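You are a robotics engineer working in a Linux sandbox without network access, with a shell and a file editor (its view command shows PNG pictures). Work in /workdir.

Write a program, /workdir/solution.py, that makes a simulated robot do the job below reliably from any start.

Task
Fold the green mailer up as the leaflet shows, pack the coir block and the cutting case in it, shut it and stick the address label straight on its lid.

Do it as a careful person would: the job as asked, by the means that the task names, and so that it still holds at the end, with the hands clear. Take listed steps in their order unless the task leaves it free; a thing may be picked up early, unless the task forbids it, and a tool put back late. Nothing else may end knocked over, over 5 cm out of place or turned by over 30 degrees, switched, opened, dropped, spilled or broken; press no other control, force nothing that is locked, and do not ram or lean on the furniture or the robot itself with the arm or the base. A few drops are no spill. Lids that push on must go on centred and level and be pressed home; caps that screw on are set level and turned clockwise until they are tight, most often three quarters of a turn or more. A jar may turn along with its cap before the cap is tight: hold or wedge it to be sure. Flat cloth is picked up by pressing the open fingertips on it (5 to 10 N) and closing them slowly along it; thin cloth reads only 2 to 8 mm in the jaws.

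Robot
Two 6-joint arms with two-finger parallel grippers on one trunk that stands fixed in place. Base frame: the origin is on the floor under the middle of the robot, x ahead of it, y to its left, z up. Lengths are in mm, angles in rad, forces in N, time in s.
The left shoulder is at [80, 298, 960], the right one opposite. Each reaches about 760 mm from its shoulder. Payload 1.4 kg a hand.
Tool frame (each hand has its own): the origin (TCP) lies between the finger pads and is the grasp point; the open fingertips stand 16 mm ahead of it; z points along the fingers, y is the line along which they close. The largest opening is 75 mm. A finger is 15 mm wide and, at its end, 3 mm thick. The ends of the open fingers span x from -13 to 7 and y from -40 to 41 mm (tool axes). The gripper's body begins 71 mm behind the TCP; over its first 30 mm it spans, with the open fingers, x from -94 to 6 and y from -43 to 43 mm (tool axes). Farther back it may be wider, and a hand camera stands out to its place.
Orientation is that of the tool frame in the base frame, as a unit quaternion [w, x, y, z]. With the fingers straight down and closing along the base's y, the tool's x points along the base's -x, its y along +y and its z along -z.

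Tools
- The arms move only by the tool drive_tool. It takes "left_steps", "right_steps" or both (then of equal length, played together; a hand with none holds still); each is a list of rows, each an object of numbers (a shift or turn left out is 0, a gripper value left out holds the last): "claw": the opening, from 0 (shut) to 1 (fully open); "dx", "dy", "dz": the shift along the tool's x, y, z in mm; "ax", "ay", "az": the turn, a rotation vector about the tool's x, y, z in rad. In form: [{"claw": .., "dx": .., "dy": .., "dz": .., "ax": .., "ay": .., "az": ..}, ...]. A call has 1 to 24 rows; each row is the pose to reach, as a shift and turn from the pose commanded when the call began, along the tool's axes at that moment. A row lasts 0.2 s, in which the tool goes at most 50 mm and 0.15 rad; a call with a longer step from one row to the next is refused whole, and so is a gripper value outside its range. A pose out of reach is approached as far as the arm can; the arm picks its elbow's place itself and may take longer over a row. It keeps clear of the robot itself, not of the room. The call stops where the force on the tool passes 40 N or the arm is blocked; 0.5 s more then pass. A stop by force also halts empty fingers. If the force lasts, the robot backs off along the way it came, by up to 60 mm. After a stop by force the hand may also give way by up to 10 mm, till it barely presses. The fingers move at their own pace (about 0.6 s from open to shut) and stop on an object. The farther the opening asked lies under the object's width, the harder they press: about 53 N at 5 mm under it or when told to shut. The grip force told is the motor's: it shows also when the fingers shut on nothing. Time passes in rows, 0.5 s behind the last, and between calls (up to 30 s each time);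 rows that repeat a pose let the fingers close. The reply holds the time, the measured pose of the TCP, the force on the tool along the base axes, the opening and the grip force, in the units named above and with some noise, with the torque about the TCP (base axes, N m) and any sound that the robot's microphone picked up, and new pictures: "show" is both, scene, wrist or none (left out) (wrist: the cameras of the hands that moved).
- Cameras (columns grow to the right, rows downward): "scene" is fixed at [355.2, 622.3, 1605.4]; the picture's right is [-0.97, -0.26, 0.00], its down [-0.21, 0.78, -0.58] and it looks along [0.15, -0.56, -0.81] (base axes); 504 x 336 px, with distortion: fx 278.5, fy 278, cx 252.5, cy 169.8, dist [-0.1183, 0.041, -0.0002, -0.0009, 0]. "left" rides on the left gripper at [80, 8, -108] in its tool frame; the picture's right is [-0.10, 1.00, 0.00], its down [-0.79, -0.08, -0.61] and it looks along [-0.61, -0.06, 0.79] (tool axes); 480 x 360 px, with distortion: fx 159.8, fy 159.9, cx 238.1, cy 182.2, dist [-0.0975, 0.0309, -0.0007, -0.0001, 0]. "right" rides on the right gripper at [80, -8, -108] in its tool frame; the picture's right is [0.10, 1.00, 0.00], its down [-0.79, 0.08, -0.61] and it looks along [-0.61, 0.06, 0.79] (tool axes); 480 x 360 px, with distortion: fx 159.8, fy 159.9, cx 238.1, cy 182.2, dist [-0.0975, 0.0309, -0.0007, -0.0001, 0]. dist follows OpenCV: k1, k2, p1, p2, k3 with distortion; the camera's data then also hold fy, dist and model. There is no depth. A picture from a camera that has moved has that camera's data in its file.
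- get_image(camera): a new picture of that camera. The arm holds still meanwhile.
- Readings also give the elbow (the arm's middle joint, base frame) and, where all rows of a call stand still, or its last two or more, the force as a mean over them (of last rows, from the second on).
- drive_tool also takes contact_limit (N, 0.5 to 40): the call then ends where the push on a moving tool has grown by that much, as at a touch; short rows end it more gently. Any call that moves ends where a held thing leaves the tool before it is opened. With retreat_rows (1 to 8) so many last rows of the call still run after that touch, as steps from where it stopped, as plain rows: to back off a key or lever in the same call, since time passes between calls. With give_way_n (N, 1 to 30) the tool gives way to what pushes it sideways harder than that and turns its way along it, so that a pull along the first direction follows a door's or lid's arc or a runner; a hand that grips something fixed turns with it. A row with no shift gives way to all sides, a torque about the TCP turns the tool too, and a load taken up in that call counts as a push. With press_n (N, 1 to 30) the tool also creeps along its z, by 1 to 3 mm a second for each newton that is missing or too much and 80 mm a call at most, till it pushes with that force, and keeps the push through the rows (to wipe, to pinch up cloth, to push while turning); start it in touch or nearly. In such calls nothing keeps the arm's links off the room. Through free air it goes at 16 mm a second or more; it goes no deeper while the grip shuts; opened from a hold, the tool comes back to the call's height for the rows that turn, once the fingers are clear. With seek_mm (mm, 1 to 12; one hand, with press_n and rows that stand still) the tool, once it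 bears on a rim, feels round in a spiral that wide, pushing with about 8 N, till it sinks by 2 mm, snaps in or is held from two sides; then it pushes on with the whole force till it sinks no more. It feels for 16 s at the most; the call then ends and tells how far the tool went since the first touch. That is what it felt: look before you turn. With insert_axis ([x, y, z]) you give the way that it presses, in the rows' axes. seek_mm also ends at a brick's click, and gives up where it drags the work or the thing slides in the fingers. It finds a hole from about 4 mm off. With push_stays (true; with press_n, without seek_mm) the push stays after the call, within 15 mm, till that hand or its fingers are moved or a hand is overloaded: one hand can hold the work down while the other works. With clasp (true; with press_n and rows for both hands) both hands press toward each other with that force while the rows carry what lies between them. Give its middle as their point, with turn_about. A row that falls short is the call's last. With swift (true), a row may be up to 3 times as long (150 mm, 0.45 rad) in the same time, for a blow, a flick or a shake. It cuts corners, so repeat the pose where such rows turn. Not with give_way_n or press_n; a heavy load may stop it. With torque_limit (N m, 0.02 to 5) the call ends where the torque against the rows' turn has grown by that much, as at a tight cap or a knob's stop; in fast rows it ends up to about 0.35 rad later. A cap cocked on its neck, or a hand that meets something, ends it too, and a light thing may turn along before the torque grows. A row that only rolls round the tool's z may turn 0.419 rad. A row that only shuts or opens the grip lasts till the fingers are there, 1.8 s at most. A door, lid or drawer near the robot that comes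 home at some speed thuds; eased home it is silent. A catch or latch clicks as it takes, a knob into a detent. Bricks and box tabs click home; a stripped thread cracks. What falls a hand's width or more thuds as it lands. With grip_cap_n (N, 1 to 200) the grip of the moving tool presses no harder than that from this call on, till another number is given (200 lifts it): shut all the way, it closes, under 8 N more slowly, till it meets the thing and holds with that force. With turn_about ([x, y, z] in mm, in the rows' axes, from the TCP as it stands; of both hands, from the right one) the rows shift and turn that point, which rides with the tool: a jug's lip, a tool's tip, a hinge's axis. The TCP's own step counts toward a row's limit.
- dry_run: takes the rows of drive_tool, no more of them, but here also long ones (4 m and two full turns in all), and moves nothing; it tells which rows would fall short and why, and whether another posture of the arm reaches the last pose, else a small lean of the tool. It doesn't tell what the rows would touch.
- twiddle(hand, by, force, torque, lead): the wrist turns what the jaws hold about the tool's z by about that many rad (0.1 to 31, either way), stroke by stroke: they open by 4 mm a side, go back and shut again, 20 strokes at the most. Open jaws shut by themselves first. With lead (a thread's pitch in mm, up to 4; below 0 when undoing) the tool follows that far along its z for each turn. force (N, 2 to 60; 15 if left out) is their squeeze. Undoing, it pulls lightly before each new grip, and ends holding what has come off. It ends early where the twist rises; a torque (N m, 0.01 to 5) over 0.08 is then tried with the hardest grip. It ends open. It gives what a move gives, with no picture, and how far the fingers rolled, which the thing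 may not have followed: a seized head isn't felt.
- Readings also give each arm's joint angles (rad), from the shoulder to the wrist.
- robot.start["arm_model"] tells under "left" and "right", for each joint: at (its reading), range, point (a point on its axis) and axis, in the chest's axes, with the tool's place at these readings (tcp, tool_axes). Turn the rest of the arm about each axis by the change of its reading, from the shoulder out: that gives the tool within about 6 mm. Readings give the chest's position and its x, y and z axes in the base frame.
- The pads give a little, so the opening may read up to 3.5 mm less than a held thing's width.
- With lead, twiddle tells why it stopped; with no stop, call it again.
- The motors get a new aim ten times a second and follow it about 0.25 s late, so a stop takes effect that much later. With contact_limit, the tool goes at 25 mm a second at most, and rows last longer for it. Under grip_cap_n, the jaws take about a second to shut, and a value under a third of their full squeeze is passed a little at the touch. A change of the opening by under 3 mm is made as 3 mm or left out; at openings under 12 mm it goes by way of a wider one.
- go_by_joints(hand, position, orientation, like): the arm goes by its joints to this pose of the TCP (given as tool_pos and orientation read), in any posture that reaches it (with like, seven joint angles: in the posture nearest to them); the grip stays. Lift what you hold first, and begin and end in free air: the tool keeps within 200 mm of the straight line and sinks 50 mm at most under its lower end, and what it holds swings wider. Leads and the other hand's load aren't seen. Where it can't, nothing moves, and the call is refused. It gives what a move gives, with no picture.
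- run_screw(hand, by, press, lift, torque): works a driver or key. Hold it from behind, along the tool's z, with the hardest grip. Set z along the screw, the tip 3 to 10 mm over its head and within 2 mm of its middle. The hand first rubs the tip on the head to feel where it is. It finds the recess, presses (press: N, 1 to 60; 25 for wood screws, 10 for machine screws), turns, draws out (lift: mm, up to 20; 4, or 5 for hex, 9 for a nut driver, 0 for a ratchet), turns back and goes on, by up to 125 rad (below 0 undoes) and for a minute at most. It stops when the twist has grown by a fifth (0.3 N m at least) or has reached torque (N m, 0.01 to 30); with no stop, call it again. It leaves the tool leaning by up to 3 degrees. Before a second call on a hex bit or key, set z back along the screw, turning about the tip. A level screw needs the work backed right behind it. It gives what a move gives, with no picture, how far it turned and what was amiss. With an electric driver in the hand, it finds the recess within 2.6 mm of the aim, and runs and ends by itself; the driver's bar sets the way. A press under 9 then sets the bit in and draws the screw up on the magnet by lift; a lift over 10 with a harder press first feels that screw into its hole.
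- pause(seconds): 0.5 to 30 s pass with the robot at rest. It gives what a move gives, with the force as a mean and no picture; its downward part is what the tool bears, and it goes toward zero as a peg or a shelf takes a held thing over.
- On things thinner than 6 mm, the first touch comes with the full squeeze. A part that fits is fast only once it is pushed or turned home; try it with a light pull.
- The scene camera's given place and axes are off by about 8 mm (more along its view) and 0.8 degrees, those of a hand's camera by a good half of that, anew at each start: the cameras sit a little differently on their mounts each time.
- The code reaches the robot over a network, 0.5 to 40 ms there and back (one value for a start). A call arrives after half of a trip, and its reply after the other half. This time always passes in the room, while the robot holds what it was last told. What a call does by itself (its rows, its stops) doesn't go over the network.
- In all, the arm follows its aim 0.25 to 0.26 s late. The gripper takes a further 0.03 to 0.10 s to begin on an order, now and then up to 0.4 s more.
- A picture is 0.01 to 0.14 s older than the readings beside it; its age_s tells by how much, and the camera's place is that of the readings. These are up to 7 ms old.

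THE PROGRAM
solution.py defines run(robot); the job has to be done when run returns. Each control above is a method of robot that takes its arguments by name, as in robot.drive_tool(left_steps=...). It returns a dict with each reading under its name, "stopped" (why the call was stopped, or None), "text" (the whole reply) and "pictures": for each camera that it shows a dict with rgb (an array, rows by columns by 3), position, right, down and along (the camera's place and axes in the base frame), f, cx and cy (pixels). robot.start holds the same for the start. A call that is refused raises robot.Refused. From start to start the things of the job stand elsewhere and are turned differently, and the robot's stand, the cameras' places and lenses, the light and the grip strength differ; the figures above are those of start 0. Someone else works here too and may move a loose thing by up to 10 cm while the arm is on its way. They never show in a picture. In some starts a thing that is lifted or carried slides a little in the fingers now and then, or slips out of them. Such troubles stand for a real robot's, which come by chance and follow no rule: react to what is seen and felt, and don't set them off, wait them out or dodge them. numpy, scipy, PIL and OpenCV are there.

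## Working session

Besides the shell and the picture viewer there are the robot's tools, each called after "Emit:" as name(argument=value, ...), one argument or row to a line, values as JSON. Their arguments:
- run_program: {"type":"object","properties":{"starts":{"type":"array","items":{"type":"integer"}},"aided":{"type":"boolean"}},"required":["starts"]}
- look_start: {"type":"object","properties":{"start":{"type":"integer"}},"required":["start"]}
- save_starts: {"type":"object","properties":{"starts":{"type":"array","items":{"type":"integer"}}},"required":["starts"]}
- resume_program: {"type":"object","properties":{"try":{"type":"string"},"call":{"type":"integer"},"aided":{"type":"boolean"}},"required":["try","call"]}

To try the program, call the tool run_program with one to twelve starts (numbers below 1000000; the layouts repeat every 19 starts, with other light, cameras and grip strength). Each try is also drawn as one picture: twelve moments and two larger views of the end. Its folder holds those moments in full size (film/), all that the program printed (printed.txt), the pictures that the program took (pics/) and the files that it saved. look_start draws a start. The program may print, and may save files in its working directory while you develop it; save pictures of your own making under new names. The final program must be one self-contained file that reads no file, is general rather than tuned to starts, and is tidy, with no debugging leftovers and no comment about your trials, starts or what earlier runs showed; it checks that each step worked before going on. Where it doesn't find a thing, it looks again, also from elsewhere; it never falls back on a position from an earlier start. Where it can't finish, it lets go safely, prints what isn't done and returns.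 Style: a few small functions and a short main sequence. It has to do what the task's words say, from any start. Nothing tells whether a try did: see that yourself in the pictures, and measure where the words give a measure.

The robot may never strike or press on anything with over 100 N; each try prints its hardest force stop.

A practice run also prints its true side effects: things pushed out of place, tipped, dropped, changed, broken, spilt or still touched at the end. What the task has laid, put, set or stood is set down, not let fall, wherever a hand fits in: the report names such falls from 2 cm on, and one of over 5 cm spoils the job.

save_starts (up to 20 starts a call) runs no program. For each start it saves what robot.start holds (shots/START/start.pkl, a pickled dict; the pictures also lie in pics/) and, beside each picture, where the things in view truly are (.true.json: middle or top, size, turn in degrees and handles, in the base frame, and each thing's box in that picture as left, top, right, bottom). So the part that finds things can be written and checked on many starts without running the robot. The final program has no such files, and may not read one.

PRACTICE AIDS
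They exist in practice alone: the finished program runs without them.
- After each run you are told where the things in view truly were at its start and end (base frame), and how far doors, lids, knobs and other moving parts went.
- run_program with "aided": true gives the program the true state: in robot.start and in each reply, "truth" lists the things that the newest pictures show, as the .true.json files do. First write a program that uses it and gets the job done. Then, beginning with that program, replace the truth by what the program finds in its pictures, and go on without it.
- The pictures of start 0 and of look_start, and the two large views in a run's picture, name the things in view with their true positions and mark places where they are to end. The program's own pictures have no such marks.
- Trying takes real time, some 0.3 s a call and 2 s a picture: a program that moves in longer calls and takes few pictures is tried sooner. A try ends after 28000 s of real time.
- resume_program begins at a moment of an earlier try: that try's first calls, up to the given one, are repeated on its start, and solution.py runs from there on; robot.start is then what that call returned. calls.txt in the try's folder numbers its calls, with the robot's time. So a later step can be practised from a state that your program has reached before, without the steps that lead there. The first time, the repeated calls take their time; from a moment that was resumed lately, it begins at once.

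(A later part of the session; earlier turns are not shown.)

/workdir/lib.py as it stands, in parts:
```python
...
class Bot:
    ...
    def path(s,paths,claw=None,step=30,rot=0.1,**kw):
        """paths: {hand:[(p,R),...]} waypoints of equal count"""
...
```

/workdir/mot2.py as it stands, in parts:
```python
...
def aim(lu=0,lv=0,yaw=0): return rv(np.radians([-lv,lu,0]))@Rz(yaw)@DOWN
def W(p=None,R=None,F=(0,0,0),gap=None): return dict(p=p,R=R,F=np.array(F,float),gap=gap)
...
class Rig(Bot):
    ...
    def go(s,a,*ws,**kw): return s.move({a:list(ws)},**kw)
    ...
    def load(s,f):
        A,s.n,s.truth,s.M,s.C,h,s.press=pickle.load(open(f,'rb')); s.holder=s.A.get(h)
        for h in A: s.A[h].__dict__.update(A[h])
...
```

```bash
cd /workdir && cat > solution.py <<'E'
import sys
sys.path.insert(0,'/workdir')
from steps import *
def run(robot):
    b=Rig(robot); b.load('/workdir/runs/046_start0/107.pkl'); a=b.R; s=-1
    b.ang=dict(front=84,back=88); b.skip=()
    b.go(a,W((22,92*s,14),aim(-38),gap=12),step=6,tag='lean',show='wrist')
    b.go(a,W((22,92*s,10),aim(-40),gap=9),W(),step=6,tag='g9',show='wrist')
    for l in (43,46,49,52):
        b.go(a,W((22,92*s,10),aim(-l)),W(),tag='l%d'%l,show='wrist')
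E
./dry.py
```

```text
lean     gap   95 | r [ 22 -92  14] low 41 mar 69(j1) near 2 plate/lid
g9       gap   95 | r [ 22 -92  10] low 32 mar 69(j1) near 5 plate/Rwing
l43      gap   95 | r [ 22 -92  10] low 24 mar 70(j1) near 10 plate/Rwing
l46      gap   95 | r [ 22 -92  10] low 16 mar 70(j1) near 12 plate/front
l49      gap   95 | r [ 22 -92  10] low 8 mar 67(j3) near 7 plate/front
l52      gap   95 | r [ 22 -92  10] low 0 mar 61(j3) near 2 plate/front
```

```bash
cd /workdir && ls && cat solution.py
```

```text
__pycache__
box.py
dry.py
kin2.py
lib.py
ll
log.txt
mot.py
mot2.py
opt.py
pics
runs
scan.py
sheet.py
shots
solution.py
start0
steps.py
tmp
vis.py
import sys
sys.path.insert(0,'/workdir')
from steps import *
def run(robot):
    b=Rig(robot); b.load('/workdir/runs/046_start0/107.pkl'); a=b.R; s=-1
    b.ang=dict(front=84,back=88); b.skip=()
    b.go(a,W((22,92*s,14),aim(-38),gap=12),step=6,tag='lean',show='wrist')
    b.go(a,W((22,92*s,10),aim(-40),gap=9),W(),step=6,tag='g9',show='wrist')
    for l in (43,46,49,52):
        b.go(a,W((22,92*s,10),aim(-l)),W(),tag='l%d'%l,show='wrist')
```

```bash
cd /workdir && cat lib.py mot2.py
```

```text
import numpy as np, pickle, sys, os, json
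from scipy.spatial.transform import Rotation as Rot
np.set_printoptions(precision=1,suppress=True,linewidth=200)
def Rq(q): return Rot.from_quat([q[1],q[2],q[3],q[0]]).as_matrix()
def qR(R):
    q=Rot.from_matrix(R).as_quat(); return [float(q[3]),float(q[0]),float(q[1]),float(q[2])]
def rv(v): return Rot.from_rotvec(v).as_matrix()
def lg(R): return Rot.from_matrix(R).as_rotvec()
def Rx(a): return rv([np.radians(a),0,0])
def Ry(a): return rv([0,np.radians(a),0])
def Rz(a): return rv([0,0,np.radians(a)])
def V(*a): return np.array(a,float)
DOWN=np.diag([-1.,1,-1])
class Kin:
    def __init__(s,m,chest=(0,0,960)):
        k=[0,1,3,4,5,6]
        s.at=np.array(m['at'])[k]; s.rng=np.array(m['range'])[k]; s.pt=np.array(m['point'])[k]+chest
        s.ax=np.array(m['axis'])[k]; s.ax/=np.linalg.norm(s.ax,axis=1)[:,None]
        s.tcp=np.array(m['tcp'])+chest; s.R=Rot.from_matrix(np.array(m['tool_axes']).T).as_matrix()
    def fk(s,q):
        R=np.eye(3); t=np.zeros(3); P=[];A=[]
        for i in range(6):
            P.append(R@s.pt[i]+t); A.append(R@s.ax[i])
            a=s.ax[i]; th=q[i]-s.at[i]; K=np.array([[0,-a[2],a[1]],[a[2],0,-a[0]],[-a[1],a[0],0]])
            r=np.eye(3)+np.sin(th)*K+(1-np.cos(th))*K@K
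            t=t+R@(s.pt[i]-r@s.pt[i]); R=R@r
        return R@s.tcp+t,R@s.R,np.array(P),np.array(A)
    def ik(s,p,R,q=None):
        q=np.array(q if q is not None else [s.at[0],0.8,1.2,1.0,1.57,0.])
        for it in range(60):
            p0,R0,P,A=s.fk(q); e=np.r_[p-p0,200*lg(R@R0.T)]
            if np.linalg.norm(e)<0.1: break
            J=np.vstack([np.cross(A,p0-P).T,200*A.T])
            dq=np.linalg.solve(J.T@J+100*np.eye(6),J.T@e); dq*=min(1,0.4/abs(dq).max())
            q=np.clip(q+dq,s.rng[:,0],s.rng[:,1])
        return q,np.linalg.norm(e)
class Bot:
    def __init__(s,robot):
        s.r=robot; s.last=robot.start; s.n=0; s.log=open('log.txt','w'); s.truth={}
        s.cmd={h:s.meas(h) for h in('left','right')}
        s.take(robot.start)
    def p(s,*a): print(*a,file=s.log,flush=True)
    def meas(s,h): return np.array(s.last[h+'_tool_pos']),Rq(s.last[h+'_orientation'])
    def take(s,r):
        if 'left_tool_pos' in r: s.last=r
        for t in r.get('truth',[]): s.truth[t['name'].replace('green mailer ','')]=t
    def call(s,name,**kw):
        r=getattr(s.r,name)(**kw); s.n+=1; s.take(r)
        extra=[l for l in r['text'].split('\n') if not l.startswith(('left_','right_','chest','time_s','pictures','truth')) and 'joints allow' not in l]
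        s.extra=extra
        return r
    def angles(s,r=None):
        r=r or s.last
        return {t['name'].replace('green mailer ','').replace('right ','R').replace('left ','L'):t['now'] for t in r.get('truth',[]) if 'now' in t and abs(t['now'])>2.5}
    def path(s,paths,claw=None,step=30,rot=0.1,**kw):
        """paths: {hand:[(p,R),...]} waypoints of equal count"""
        rows={h:[] for h in paths}; cur=dict(s.cmd)
        for i in range(len(next(iter(paths.values())))):
            n=1
            for h in paths:
                p,R=paths[h][i]; n=max(n,int(np.ceil(max(np.linalg.norm(p-cur[h][0])/step,np.linalg.norm(lg(cur[h][1].T@R))/rot))))
            for h in paths:
                p,R=paths[h][i]; p0,R0=cur[h]; w=lg(R0.T@R)
                rows[h]+=[(p0+(p-p0)*(k+1)/n,R0@rv(w*(k+1)/n)) for k in range(n)]; cur[h]=(np.array(p,float),R)
        N=len(next(iter(rows.values())))
        for a in range(0,N,24):
            k=dict(kw)
            if a+24<N: k.pop('show',None)
            for h in paths:
                p0,R0=s.cmd[h]
                k[h+'_steps']=[dict(zip(('dx','dy','dz','ax','ay','az'),map(float,np.r_[R0.T@(p-p0),lg(R0.T@R)]))) for p,R in rows[h][a:a+24]]
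                c=claw.get(h) if isinstance(claw,dict) else claw
                if c is not None: k[h+'_steps'][0]['claw']=c
            r=s.call('drive_tool',**k)
            for h in paths:
                if r['stopped']:
                    pts=[s.cmd[h]]+rows[h][a:a+24]; m=s.meas(h)[0]; best=None
                    for (p0,R0),(p1,R1) in zip(pts,pts[1:]):
                        d=p1-p0; f=np.clip((m-p0)@d/max(d@d,1e-6),0,1); c=p0+f*d
                        if best is None or np.linalg.norm(c-m)<best[0]: best=(np.linalg.norm(c-m),c,R0@rv(f*lg(R0.T@R1)))
                    s.cmd[h]=best[1:]
                else: s.cmd[h]=rows[h][a:a+24][-1]
                s.p(s.n,h[0],'cmd',s.cmd[h][0],'d',s.meas(h)[0]-s.cmd[h][0],'r',np.degrees(lg(s.meas(h)[1]@s.cmd[h][1].T)),'F',np.array(r[h+'_contact_force']),'w',r[h+'_width'],s.angles(r) if 'show' in k else '',*[e[:150] for e in s.extra])
            if r['stopped']: break
        return r
    def go(s,h,p,R=None,**kw): return s.path({h:[(np.array(p,float),s.cmd[h][1] if R is None else R)]},**kw)
    def by(s,h,d,**kw): return s.go(h,s.cmd[h][0]+d,**kw)
    def settle(s,h,p,R=None,tol=1.0,n=4,mask=(1,1,1),**kw):
        for i in range(n):
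            e=(p-s.meas(h)[0])*mask
            if np.linalg.norm(e)<tol: break
            Rn=s.cmd[h][1] if R is None else R@s.meas(h)[1].T@s.cmd[h][1]
            s.go(h,s.cmd[h][0]+e,Rn,**kw)
    def pic(s,c):
        r=s.call('get_image',camera=c); s.p(s.n,'pic',c,s.angles(r)); return r['pictures'][c]
    def save(s,name='state'):
        pickle.dump((s.cmd,s.n,s.truth),open(name+'.pkl','wb')); s.p('SAVED',name,s.n)
    def load(s,f):
        s.cmd,s.n,s.truth=pickle.load(open(f,'rb'))
from kin2 import *
LAG=V(4,14,10,11,8,9)/1000
KP=V(80,80,80,10,10,10)*1000
TIP=V(0,0,16); X,Y,Z=np.eye(3)
sin=lambda a: np.sin(np.radians(a)); cos=lambda a: np.cos(np.radians(a))
norm=np.linalg.norm
def unit(v): return np.array(v,float)/norm(v)
def tool(z,x):
    z=unit(z); x=unit(np.array(x,float)-z*(np.array(x,float)@z)); return np.array([x,np.cross(z,x),z]).T
def aim(lu=0,lv=0,yaw=0): return rv(np.radians([-lv,lu,0]))@Rz(yaw)@DOWN
def W(p=None,R=None,F=(0,0,0),gap=None): return dict(p=p,R=R,F=np.array(F,float),gap=gap)
class Arm:
    def __init__(s,h,st):
        s.h=h; s.s=1 if h=='left' else -1; s.off=np.zeros(6); s.B=np.eye(3); s.t=np.zeros(3); s.read(st)
        s.qc=s.q.copy(); s.qd=s.q.copy(); s.dir=np.zeros(6); s.push=np.zeros(3); s.gap=75.
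    def read(s,r):
        s.q=ik(s.s,np.array(r[s.h+'_tool_pos']),Rq(r[s.h+'_orientation'])); s.width=r[s.h+'_width']; s.F=np.array(r[s.h+'_contact_force'])
    def tip(s,q=None):
        p,R=fk(s.s,(s.q if q is None else q)+s.off)[:2]; return s.B@(p+R@TIP)+s.t,s.B@R
    @property
    def goal(s): return s.tip(s.qd)
    def joints(s,p,R): return ik(s.s,(p-R@TIP-s.t)@s.B,s.B.T@R)-s.off
    def solve(s,p,R):
        q=s.joints(p,R)
        if margin(q).min()<0 and not Rig.dry: raise RuntimeError(f'{s.h} cannot reach {p} {q*57.3}')
        return q
    def jac(s,q):
        p,R,P,A=fk(s.s,q); return np.cross(A,p+R@TIP-P)
    def felt(s): return np.linalg.lstsq(s.jac(s.q)/KP[:,None],s.qc-LAG*s.dir-s.q,rcond=None)[0]
class Rig(Bot):
    M=np.eye(3); C=np.zeros(3); dry=None; holder=None
    def __init__(s,robot):
        super().__init__(robot); s.A={h:Arm(h,robot.start) for h in('left','right')}; s.L,s.R=s.A['left'],s.A['right']
    def take(s,r):
        super().take(r)
        if hasattr(s,'A') and 'left_tool_pos' in r:
            for a in s.A.values(): a.read(r)
    def play(s,qs,tag='',**kw):
        """qs: {arm:[(q,F,gap)...]}"""
        rows={}
        for a,Q in qs.items():
            rows[a]=[]
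            for q,F,gap in Q:
                a.dir=np.clip(a.dir+(q-a.qd)/0.002,-1,1); a.qd=q; a.push=F; a.gap=gap
                rows[a].append((np.clip(q+LAG*a.dir+a.jac(q)@F/KP,LO+.01,HI-.01),gap))
        if s.dry: return s.dry(s,qs,tag)
        while True:
            fine={a:[] for a in qs}; prev={a:a.qc for a in qs}
            for i in range(len(next(iter(rows.values())))):
                n=1
                for a in qs:
                    (p0,R0),(p1,R1)=fk(a.s,prev[a])[:2],fk(a.s,rows[a][i][0])[:2]
                    n=max(n,int(max(norm(p1-p0)/46,norm(lg(R0.T@R1))/0.14))+1)
                for a in qs:
                    q,c=rows[a][i]; fine[a]+=[(prev[a]+(q-prev[a])*(j+1)/n,c) for j in range(n)]; prev[a]=q
            rows=fine; N=len(next(iter(rows.values()))); k=dict(kw); done=24
            if N>24: k.pop('show',None)
            for a in qs:
                p0,R0=fk(a.s,a.qc)[:2]; k[a.h+'_steps']=[]
                for qc,gap in rows[a][:24]:
                    p,R=fk(a.s,qc)[:2]; a.qc=qc
                    k[a.h+'_steps'].append(dict(zip(('dx','dy','dz','ax','ay','az','claw'),map(float,np.r_[R0.T@(p-p0),lg(R0.T@R),gap/75]))))
            r=s.call('drive_tool',**k)
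            if r['stopped'] or N<=24:
                for a in qs:
                    p,R=a.tip(); g=a.goal
                    if tag or r['stopped'] or s.extra: s.p(s.n,tag,a.h[0],s.loc(g[0]).round().astype(int),'d',(s.M.T@(p-g[0])).round().astype(int),'f',s.M.T@a.felt(),'w',round(a.width,1),*[e[:150] for e in s.extra])
                if 'show' in k: s.p('   ',s.state())
            if r['stopped']:
                if 'held thing left' not in r['stopped']: raise RuntimeError(r['stopped'])
                done=min(int(r['stopped'].split()[3]),N-1)
                for a in qs: a.qc=a.q
            if 'out of reach' in r['text']: raise RuntimeError('reach')
            if done>=N: s.save(str(s.n),0); return r
            rows={a:Q[done:] for a,Q in rows.items()}
    def state(s,r=None):
        r=r or s.last; t=[t for t in r.get('truth',[]) if t['name']=='green mailer']
        return ' '.join(f'{k.replace(" wall","")}:{v:.0f}' for k,v in s.angles(r).items())+(f' | box {np.array(t[0]["centre"]).astype(int)} {t[0]["yaw"]+90} tilt {t[0]["tilt"]}' if t else '')
    def pic(s,c):
        if s.dry: return
        r=s.call('get_image',camera=c); s.p(s.n,'pic',c,s.state(r)); return r['pictures'][c]
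    def pause(s,t):
        if not s.dry: s.call('pause',seconds=t); s.extra and s.p(s.n,'pause',*s.extra); s.save(str(s.n),0)
    def loc(s,p): return s.M.T@(p-s.C)
    def P(s,*a): return s.C+s.M@V(*a)
    def move(s,paths,step=25,rot=0.09,**kw):
        """waypoints W(...) in the box frame"""
        qs={a:[] for a in paths}; cur={a:(*a.goal,a.push,a.gap) for a in paths}
        for i in range(max(map(len,paths.values()))):
            n=1; nxt={}
            for a in paths:
                w=paths[a][min(i,len(paths[a])-1)]; p0,R0,F0,c0=cur[a]
                p=p0 if w['p'] is None else s.C+s.M@np.array(w['p'],float); R=R0 if w['R'] is None else s.M@w['R']; F=s.M@w['F']
                nxt[a]=(p,R,F,c0 if w['gap'] is None else w['gap'])
                n=max(n,int(np.ceil(max(norm(p-p0)/step,norm(lg(R0.T@R))/rot,norm(F-F0)/3,abs(nxt[a][3]-c0)/20)-0.02)))
            for a,(p,R,F,c) in nxt.items():
                p0,R0,F0,c0=cur[a]; w=lg(R0.T@R)
                for t in np.arange(1,n+1)/n: qs[a].append((a.solve(p0+(p-p0)*t,R0@rv(w*t)),F0+(F-F0)*t,c0+(c-c0)*t))
            cur=nxt
        return s.play(qs,**kw)
    def go(s,a,*ws,**kw): return s.move({a:list(ws)},**kw)
    def fly(s,goals,**kw):
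        """joint-space move in free air"""
        Q={a:a.solve(s.C+s.M@np.array(w['p'],float),s.M@w['R']) for a,w in goals.items()}
        n=max(int(max(abs(Q[a]-a.qd)@V(.55,.55,.45,.25,.2,.1)/0.07,norm(Q[a]-a.qd)/0.11))+1 for a in goals)
        return s.play({a:[(a.qd+(Q[a]-a.qd)*t,np.zeros(3),a.gap if w['gap'] is None else w['gap']) for t in np.arange(1,n+1)/n] for a,w in goals.items()},**kw)
    def here(s,a): return s.loc(a.goal[0])
    def back(s,a,d,**kw):
        """draw back along the tool"""
        return s.go(a,W(),W(s.here(a)-d*(s.M.T@a.goal[1])[:,2]),**kw)
    def hold(s,a,p,R,side=(0,0),F=14,**kw):
        s.go(a,W(V(*p,30),R,gap=0),W((*p,3))); s.go(a,W(F=(0,0,-F)),W(F=(*side,-F)),**kw)
    def unhold(s,a,d=70,**kw):
        s.go(a,W(F=a.push*Z),W(),W(s.here(a)+(0,0,d)),**kw)
    def reach(s,a,n,tol=0.8,tries=4,most=3,**kw):
        """raise or lower the push along n (box frame) until the tip is at its goal along n"""
        nb=s.M@n
        for i in range(tries):
            e=(a.goal[0]-a.tip()[0])@nb
            if s.dry or abs(e)<tol: break
            j=a.jac(a.qd)@nb
            s.go(a,W(F=s.M.T@a.push+n*np.clip(e/(j@(j/KP)),-most,most)),**kw)
    def save(s,name='state',say=1):
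        if s.dry: return
        pickle.dump(({h:a.__dict__ for h,a in s.A.items()},s.n,s.truth,s.M,s.C,s.holder and s.holder.h,getattr(s,'press',None)),open(name+'.pkl','wb')); say and s.p('SAVED',name,s.n)
    def load(s,f):
        A,s.n,s.truth,s.M,s.C,h,s.press=pickle.load(open(f,'rb')); s.holder=s.A.get(h)
        for h in A: s.A[h].__dict__.update(A[h])
    def sync(s,*cams,dry=None):
        """box pose from truth"""
        if s.dry:
            if dry: s.C=V(*dry[:2],735); s.M=Rz(dry[2])
            return
        s.truth={}
        for c in cams or('scene',): s.pic(c)
        T=s.truth
        yaw=[np.arctan2(*(np.array(T[k]['axis'])[[1,0]]*g))+o for k,g,o in (('left outer wall',1,0),('right outer wall',-1,0),('front wall',1,-np.pi/2),('back wall',-1,-np.pi/2)) if k in T]
        loc={'left outer wall':(0,95.7),'right outer wall':(0,-95.7),'front wall':(-51.5,0),'back wall':(51.5,0)}
        M=rv([0,0,np.angle(np.exp(1j*np.array(yaw)).sum())])
        c=[np.array(T[k]['pivot'])-M@V(*loc[k],0) for k in loc if k in T]+([np.array(T['green mailer']['centre'])] if 'green mailer' in T else [])
        s.M=M; s.C=np.r_[np.mean(c,0)[:2],735]; s.p('sync',s.C,np.degrees(lg(M)[2]).round(1))
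def start0(b):
    b.L.off=V(-16.1,2.2,-2.5,26.6,-42.9,73.8)/1000; b.R.off=V(-4.1,11.3,-6.8,32,21.9,40.5)/1000
    for a,x in ((b.L,V(5.4,-2.5,-1.3,3.9,2.8,0.2)),(b.R,V(2.3,1.3,-0.3,-4,0,4.2))):
        a.B=rv(x[3:]/1000); a.t=V(463,121,735)+x[:3]-a.B@V(463,121,735)
    b.M=Rz(7.6); b.C=V(463,121,735)
```

```bash
cd /workdir && cat steps.py box.py
```

```text
from mot2 import *
def easy(a,p):
    """the hand's most comfortable way to point at p"""
    d=p-base(a.s); r=np.hypot(d[0],d[1]); return Rz(np.degrees(np.arctan2(d[1],d[0])))@aim(-np.clip((r-330)*.15,0,60))
def slide(b,C,yaw,tips,N=8):
    """two fingertips press on the flat blank and carry it"""
    d=(yaw-np.degrees(lg(b.M)[2])+180)%360-180; C=V(*C,735); C0=b.C; M0=b.M; b.M=np.eye(3); paths={}
    for a,tip in zip((b.L,b.R),tips):
        P=[(C-C0)*t+Rz(d*t)@M0@V(*tip,3) for t in np.linspace(0,1,7)]; R=easy(a,C0+P[3])
        F=[unit(q-p)*0.33*N-Z*N for p,q in zip(P,P[1:])]
        paths[a]=[W(P[0]+60*Z,R,gap=0),W(P[0]),W(F=-Z*N),W(F=F[0])]+[W(p,F=f) for p,f in zip(P[1:],F)]+[W(F=-Z*N),W(),W(P[-1]+80*Z)]
    b.fly({a:p[0] for a,p in paths.items()})
    b.move({a:p[1:3] for a,p in paths.items()},tag='press')
    b.move({a:p[3:-3] for a,p in paths.items()},step=12,tag='turn')
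    b.move({a:p[-3:] for a,p in paths.items()})
    b.C=C; b.M=Rz(d)@M0
def swing(H,out,t):
    """point on a hinge, flat direction of the panel, angle -> along the panel, normal towards its inner face"""
    out=V(*out); return out*cos(t)+Z*sin(t),Z*cos(t)-out*sin(t)
def peg(H,out,length,t,slope,M,depth=14):
    """waypoint of a shut fingertip under a panel at angle t"""
    e,n=swing(H,out,t); r=length-depth
    return W(V(*H,1.5)+e*r-n*(4+depth*np.tan(np.radians(max(slope-t,0)))),F=n*M/r*1000)
def grip(t,F=0,out=0,gap=None,N=0):
    e,n=swing(0,X,t); d=cos(55)*e+sin(55)*Y; return W(V(51.5,50,1.5)+e*180+d*out,tool(-d,Y),F=F*n-N*e,gap=gap)
def back(b,t0):
    L,R=b.L,b.R
    H=aim(-14,10,-90)
    b.fly({L:grip(60,out=90,gap=40)});  b.fly({R:W((0,-50,90),H,gap=0)}); b.hold(R,(8,-50),H,(1,0),tag='hold'); b.sync('left')
    w=grip(t0+10,out=70,gap=40); b.fly({L:w})
    b.go(L,grip(t0,out=65),grip(t0),tag='grasp',show='wrist'); b.go(L,W(gap=0),W(),W(),tag='shut')
    b.go(L,*[grip(t,1.6) for t in np.arange(t0+10,96,10)],grip(96,1.6),tag='b96',show='both')
    b.unhold(R,20); b.go(R,W((-10,-60,80)),W((-90,-110,110),aim(-25,10,-80))); b.fly({R:W((-250,-130,170),aim(-20,0,-45))})
    def down(t,N): w=grip(t); w['F']=-Z*N; return w
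    b.go(L,*[down(t,3+(t>130)*2) for t in (96,105,115,125,135,142)],tag='b148',show='wrist')
    e,n=swing(0,X,140); at=V(51.5,-60,1.5)+e*50-n*3
    b.fly({R:W(at+V(-30,-20,130),aim(-15,5,65))}); b.go(R,W(at+12*Z),W(at),tag='on',show='wrist')
    for t,N in((146,8),(150,14),(153,20)):
        e,n=swing(0,X,t-3); b.move({L:[down(146,2)],R:[W(V(51.5,-60,1.5)+e*50-n*3,F=(-.3*N,0,-N))]},tag='press',show='wrist')
    b.pause(8); b.go(R,W(),W(at+V(-30,-20,130)),tag='up',show='wrist'); b.fly({R:W((-250,-130,170),aim(-20,0,-45))})
    b.go(L,*[down(t,1) for t in (135,120,105,89)],tag='b89')
    for f in (.33,.67,1): b.C=V(430,50+100*f,735); b.M=Rz(65-47*f); b.go(L,grip(89),tag='carry')
def wall(t,v,r=30,floor=0,skew=0,F=0,gap=None):
    """jaws round the front wall, which stands at t to the table"""
    e,n=swing(0,-X,t); return W(V(51.5,v,1.5)+103*swing(0,-X,floor)[0]+e*r,tool(-e*cos(skew)-Y*sin(skew),Y),F=-Z*F,gap=gap)
def rock(b,E,v=-60):
    L,R=b.L,b.R; P=aim(-62,0,-90); H=b.M.T@aim(15,15,-60); at=(0,(b.C[0]-E+42)/b.M[1,0]); up=swing(0,-X,28)[1]*37.5
    b.fly({R:W(V(-135,v,60)+up,P,gap=75),L:W((*at,60),H,gap=0)})
    b.go(L,W((*at,8))); b.go(L,W((*at,-14),F=-Z),step=4,tag='rock',show='wrist')
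    b.go(R,W(V(-135,v,20)+up),W(V(-85,v,10)+up),step=12,tag='under',show='wrist')
    b.move({L:[W((*at,0)),W((*at,60))],R:[W(),W(gap=0)]},step=10,tag='release',show='wrist')
    b.go(R,wall(24,v,floor=8),tag='level',show='wrist')
def floor(b,v,r):
    L,R=b.L,b.R; H=aim(5,28,-90)
    b.go(L,W((72,v+40,70),H)); b.hold(L,(72,v+40),H,(-1,0),tag='hold')
    b.go(R,*[wall(t+10,v,r,floor=t) for t in (15,30,45)],step=12,tag='floor',show='wrist'); b.pause(4)
    b.go(R,wall(35,v,r,floor=25),step=12); b.unhold(L,30); b.go(L,W((50,140,150)))
    b.go(R,wall(35,v,r,floor=10),wall(35,v,r,F=2),*[wall(t,v,r,F=3.5) for t in (50,65,82)],tag='wall95',show='wrist')
    b.go(R,wall(65,v,r),wall(45,v,r),W(gap=40),wall(45,v,r+70),tag='off',show='wrist')
    b.fly({R:W((-200,-200,170),aim(-30,0,0))})
def front(b,t0,f0):
    L=b.L; w=lambda t,r=32,**k: wall(t,30+(r-32)*.36,r,skew=20,**k); t0+=f0
    b.fly({L:w(80,110,floor=f0,gap=40)}); b.go(L,w(t0+10,75,floor=f0),w(t0,floor=f0),tag='grasp',show='wrist'); b.go(L,W(gap=0),W(),tag='shut')
    b.go(L,w(t0),*[w(t,F=3.5+(t>125)*3.5) for t in np.linspace(t0+10,152,7)],tag='f154',show='wrist'); b.pause(5)
    b.go(L,*[w(t,F=1) for t in (135,115,91)]); b.C=V(430,50,735); b.M=Rz(65); b.go(L,w(91),W(gap=50),w(100,110,floor=f0),tag='off',show='wrist')
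def upright(a,t,out=0,**k):
    e,n=swing(0,-X,t); d=e*cos(40)+Y*a.s*sin(40); return W(V(-51.5,45*a.s,1.5)+e*30+d*out,tool(-d,Y*a.s),**k)
def pinch(b,a,t0):
    """jaws round the upright front wall"""
    b.fly({a:upright(a,t0,110,gap=36)}); b.go(a,upright(a,t0),tag='pinch',show='wrist'); b.go(a,W(gap=0),W(),upright(a,82),tag='shut')
def ear(b,a,g,wa,top=146):
    """g: -1 front, +1 back"""
    s=a.s; ew,nw=swing(0,X*g,wa); H=V(51.5*g,92.4*s,1.5)+ew*14
    def w(t,F=0,r=38,up=0,off=5):
        e=Y*s*cos(t)+nw*sin(t); n=nw*cos(t)-Y*s*sin(t); f=lambda *v: np.interp(t,(0,90,150),v)
        return W(H+e*r-n*off+Z*up,aim(f(-35,-22,-21),f(32,32,22)*s,f(55,68,80)*s) if g>0 else aim(f(-35,-12,0),f(25,30,28)*s,f(60,70,75)*s),F=n*F,gap=0)
    b.fly({a:w(-5,r=100,up=90,off=14)}); b.go(a,w(-5,r=60,up=15,off=14),w(-5,off=14),tag='ear',show='wrist')
    b.go(a,w(0,2),w(25,2),w(50,1.2),step=10,tag='e50',show='wrist')
    b.go(a,*[w(t,1.2) for t in (70,90)],step=10,tag='e90',show='wrist')
    b.go(a,*[w(t,1.2) for t in (110,130,top)],step=10,tag='etop',show='wrist'); b.pause(4)
    b.go(a,w(125,1),w(100),w(80),w(80,off=40,up=70),step=12,tag='eoff',show='wrist')
def side(b,a,h,hold):
    s=a.s; out=Y*s; R=lambda lean: Rx(-lean*s)@aim(-30)
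    arc=lambda t,M: {**peg((-5,95.7*s),out,123.3,t,47,M,depth=17),'R':R(np.interp(t,(0,90),(48,25)))}
    b.fly({a:W((-5,250*s,60),R(48),gap=0)})
    b.go(h,W(F=-Z),W(Rx(8*s)@(hold["p"]+Y*s*100)-Y*s*100+Z*26,Rx(8*s)@hold["R"]),tag='lift',show='wrist')
    b.go(a,W((-5,245*s,12)),W((-5,200*s,10)),step=12,tag='under',show='wrist')
    b.go(h,hold,W(F=-Z*8),step=10,tag='press'); b.sync(a.h)
    b.go(a,*[arc(t,.17) for t in (12,25,40,55,70,88)],step=12,tag='s90',show='wrist')
    def fork(f,gap=None,F=3.5):
        e,n=swing(0,out,f); B=V(-5,94*s,62)+e*43-n*3; gap=np.interp(f,(195,230,255),(118,106,100))-B[1]*s if gap is None else gap
        return W(B+out*gap/2,R(np.interp(f,(90,150),(25,0))),F=(n if f<180 else -Z*cos(f-180))*F,gap=gap)
    b.go(a,*[fork(f,0) for f in (100,115,130,150)],step=8,tag='s150',show='wrist')
    b.go(a,fork(155,30),fork(160),fork(180),fork(195),step=8,tag='s195',show='wrist')
    b.go(a,*[fork(f) for f in (210,225,240)],step=8,tag='s240',show='wrist')
    b.go(a,W((-5,90*s,20),gap=24),step=8,tag='s250',show='wrist')
    for g in (18,15,12,9,6): b.go(a,W((-5,92*s,20),gap=g),tag='g%d'%g,show='wrist')
    b.go(a,W(gap=12),tag='g12',show='wrist'); b.go(a,W(gap=36),W()); b.back(a,90,tag='off',show='wrist')
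def seat(b,a):
    """push the front wall upright"""
    w=lambda t,up=0,**k: W(V(-51.5,55*a.s,1.5+up)+swing(0,-X,t)[0]*40-swing(0,-X,t)[1]*5,aim(-30,20*a.s,-90*a.s),**k)
    b.fly({a:w(50,70,gap=0)}); b.go(a,w(55),w(91,F=X*1.5),step=8,tag='seat',show='wrist'); b.go(a,w(60),w(60,70),step=10,tag='seat',show='wrist')
def nudge(b,a,t0=62):
    """push the lid upright from behind"""
    def w(t,v=112,**k):
        e,n=swing(0,X,t); return W(V(51.5,v*a.s,1.5)+e*120-n*5,aim(-10,60*a.s,60*a.s),**k)
    b.fly({a:w(t0,190,gap=0)}); b.go(a,w(t0),w(91),step=10,tag='nudge',show='wrist'); b.pause(1); b.go(a,w(70),w(70,190),step=12,tag='nudged',show='wrist')
from lib import *
import cv2
def sym(h): return h+[(u,-v) for u,v in h[::-1]]
def symu(h): return h+[(-u,v) for u,v in h[::-1]]
EAR=[(54.5,92.4),(108,92.4),(106.3,116),(92.3,140),(58,140),(55,136)]
# name: parent, point on hinge, axis, outline
PAN={'floor':(None,(0,0),(0,1),sym([(-51.5,95.7),(51.5,95.7)])),
 'front':('floor',(-51.5,0),(0,1),sym([(-98.6,0.1),(-103.4,8.5),(-110,10.5),(-110,93),(-51.5,93)])),
 'back':('floor',(51.5,0),(0,-1),sym([(51.5,93),(110.8,93)])),
 'lid':('back',(110.8,0),(0,-1),sym([(110.8,85),(210.2,85)])),
 'flap':('lid',(210.2,0),(0,-1),sym([(210.2,80),(241.7,80),(250.7,77.6),(258.6,71),(262.8,60)]))}
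for n,s in (('L',1),('R',-1)):
    for k,par,v,o in (('fear','front',92.4,[(-u,v) for u,v in EAR]),('bear','back',92.4,EAR),('outer','floor',95.7,symu([(53,95.7),(53,154.8)])),
        ('top',n+'outer',154.8,symu([(50,154.8),(49.2,161.7)])),('inner',n+'top',161.7,symu([(49.2,161.7),(46,219),(9,219),(9,222)])),
        ('wing','lid',85,[(112,85),(118.6,103.4),(131.7,118.3),(154.3,134.3),(186,134.3),(203,85)])):
        PAN[n+k]=(par,(0,s*v),(s,0),[(u,s*v) for u,v in o])
def frames(ang):
    T={None:(np.eye(3),np.zeros(3))}
    for k,(par,o,ax,_) in PAN.items():
        R,t=T[par]; o=V(*o,1.5); Q=rv(V(*ax,0)*np.radians(ang.get(k,0))); T[k]=(R@Q,t+R@(o-Q@o))
    return T
def filled(o,d=5):
    o=np.array(o,np.float32); u,v=np.meshgrid(np.arange(o[:,0].min(),o[:,0].max(),d*2),np.arange(o[:,1].min(),o[:,1].max(),d*2))
    P=[p for p in zip(u.ravel(),v.ravel()) if cv2.pointPolygonTest(o,(float(p[0]),float(p[1])),False)>=0]
    for a,b in zip(o,np.roll(o,-1,0)): P+=list(np.linspace(a,b,int(np.linalg.norm(b-a)/d)+2))
    return np.array(P)
FILL={k:filled(p[3]) for k,p in PAN.items()}
def panels(ang,fill=False):
    T=frames(ang); out={}
    for k,p in PAN.items():
        o=FILL[k] if fill else np.array(p[3],float); out[k]=np.c_[o,np.full(len(o),1.5)]@T[k][0].T+T[k][1]
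    return out
```

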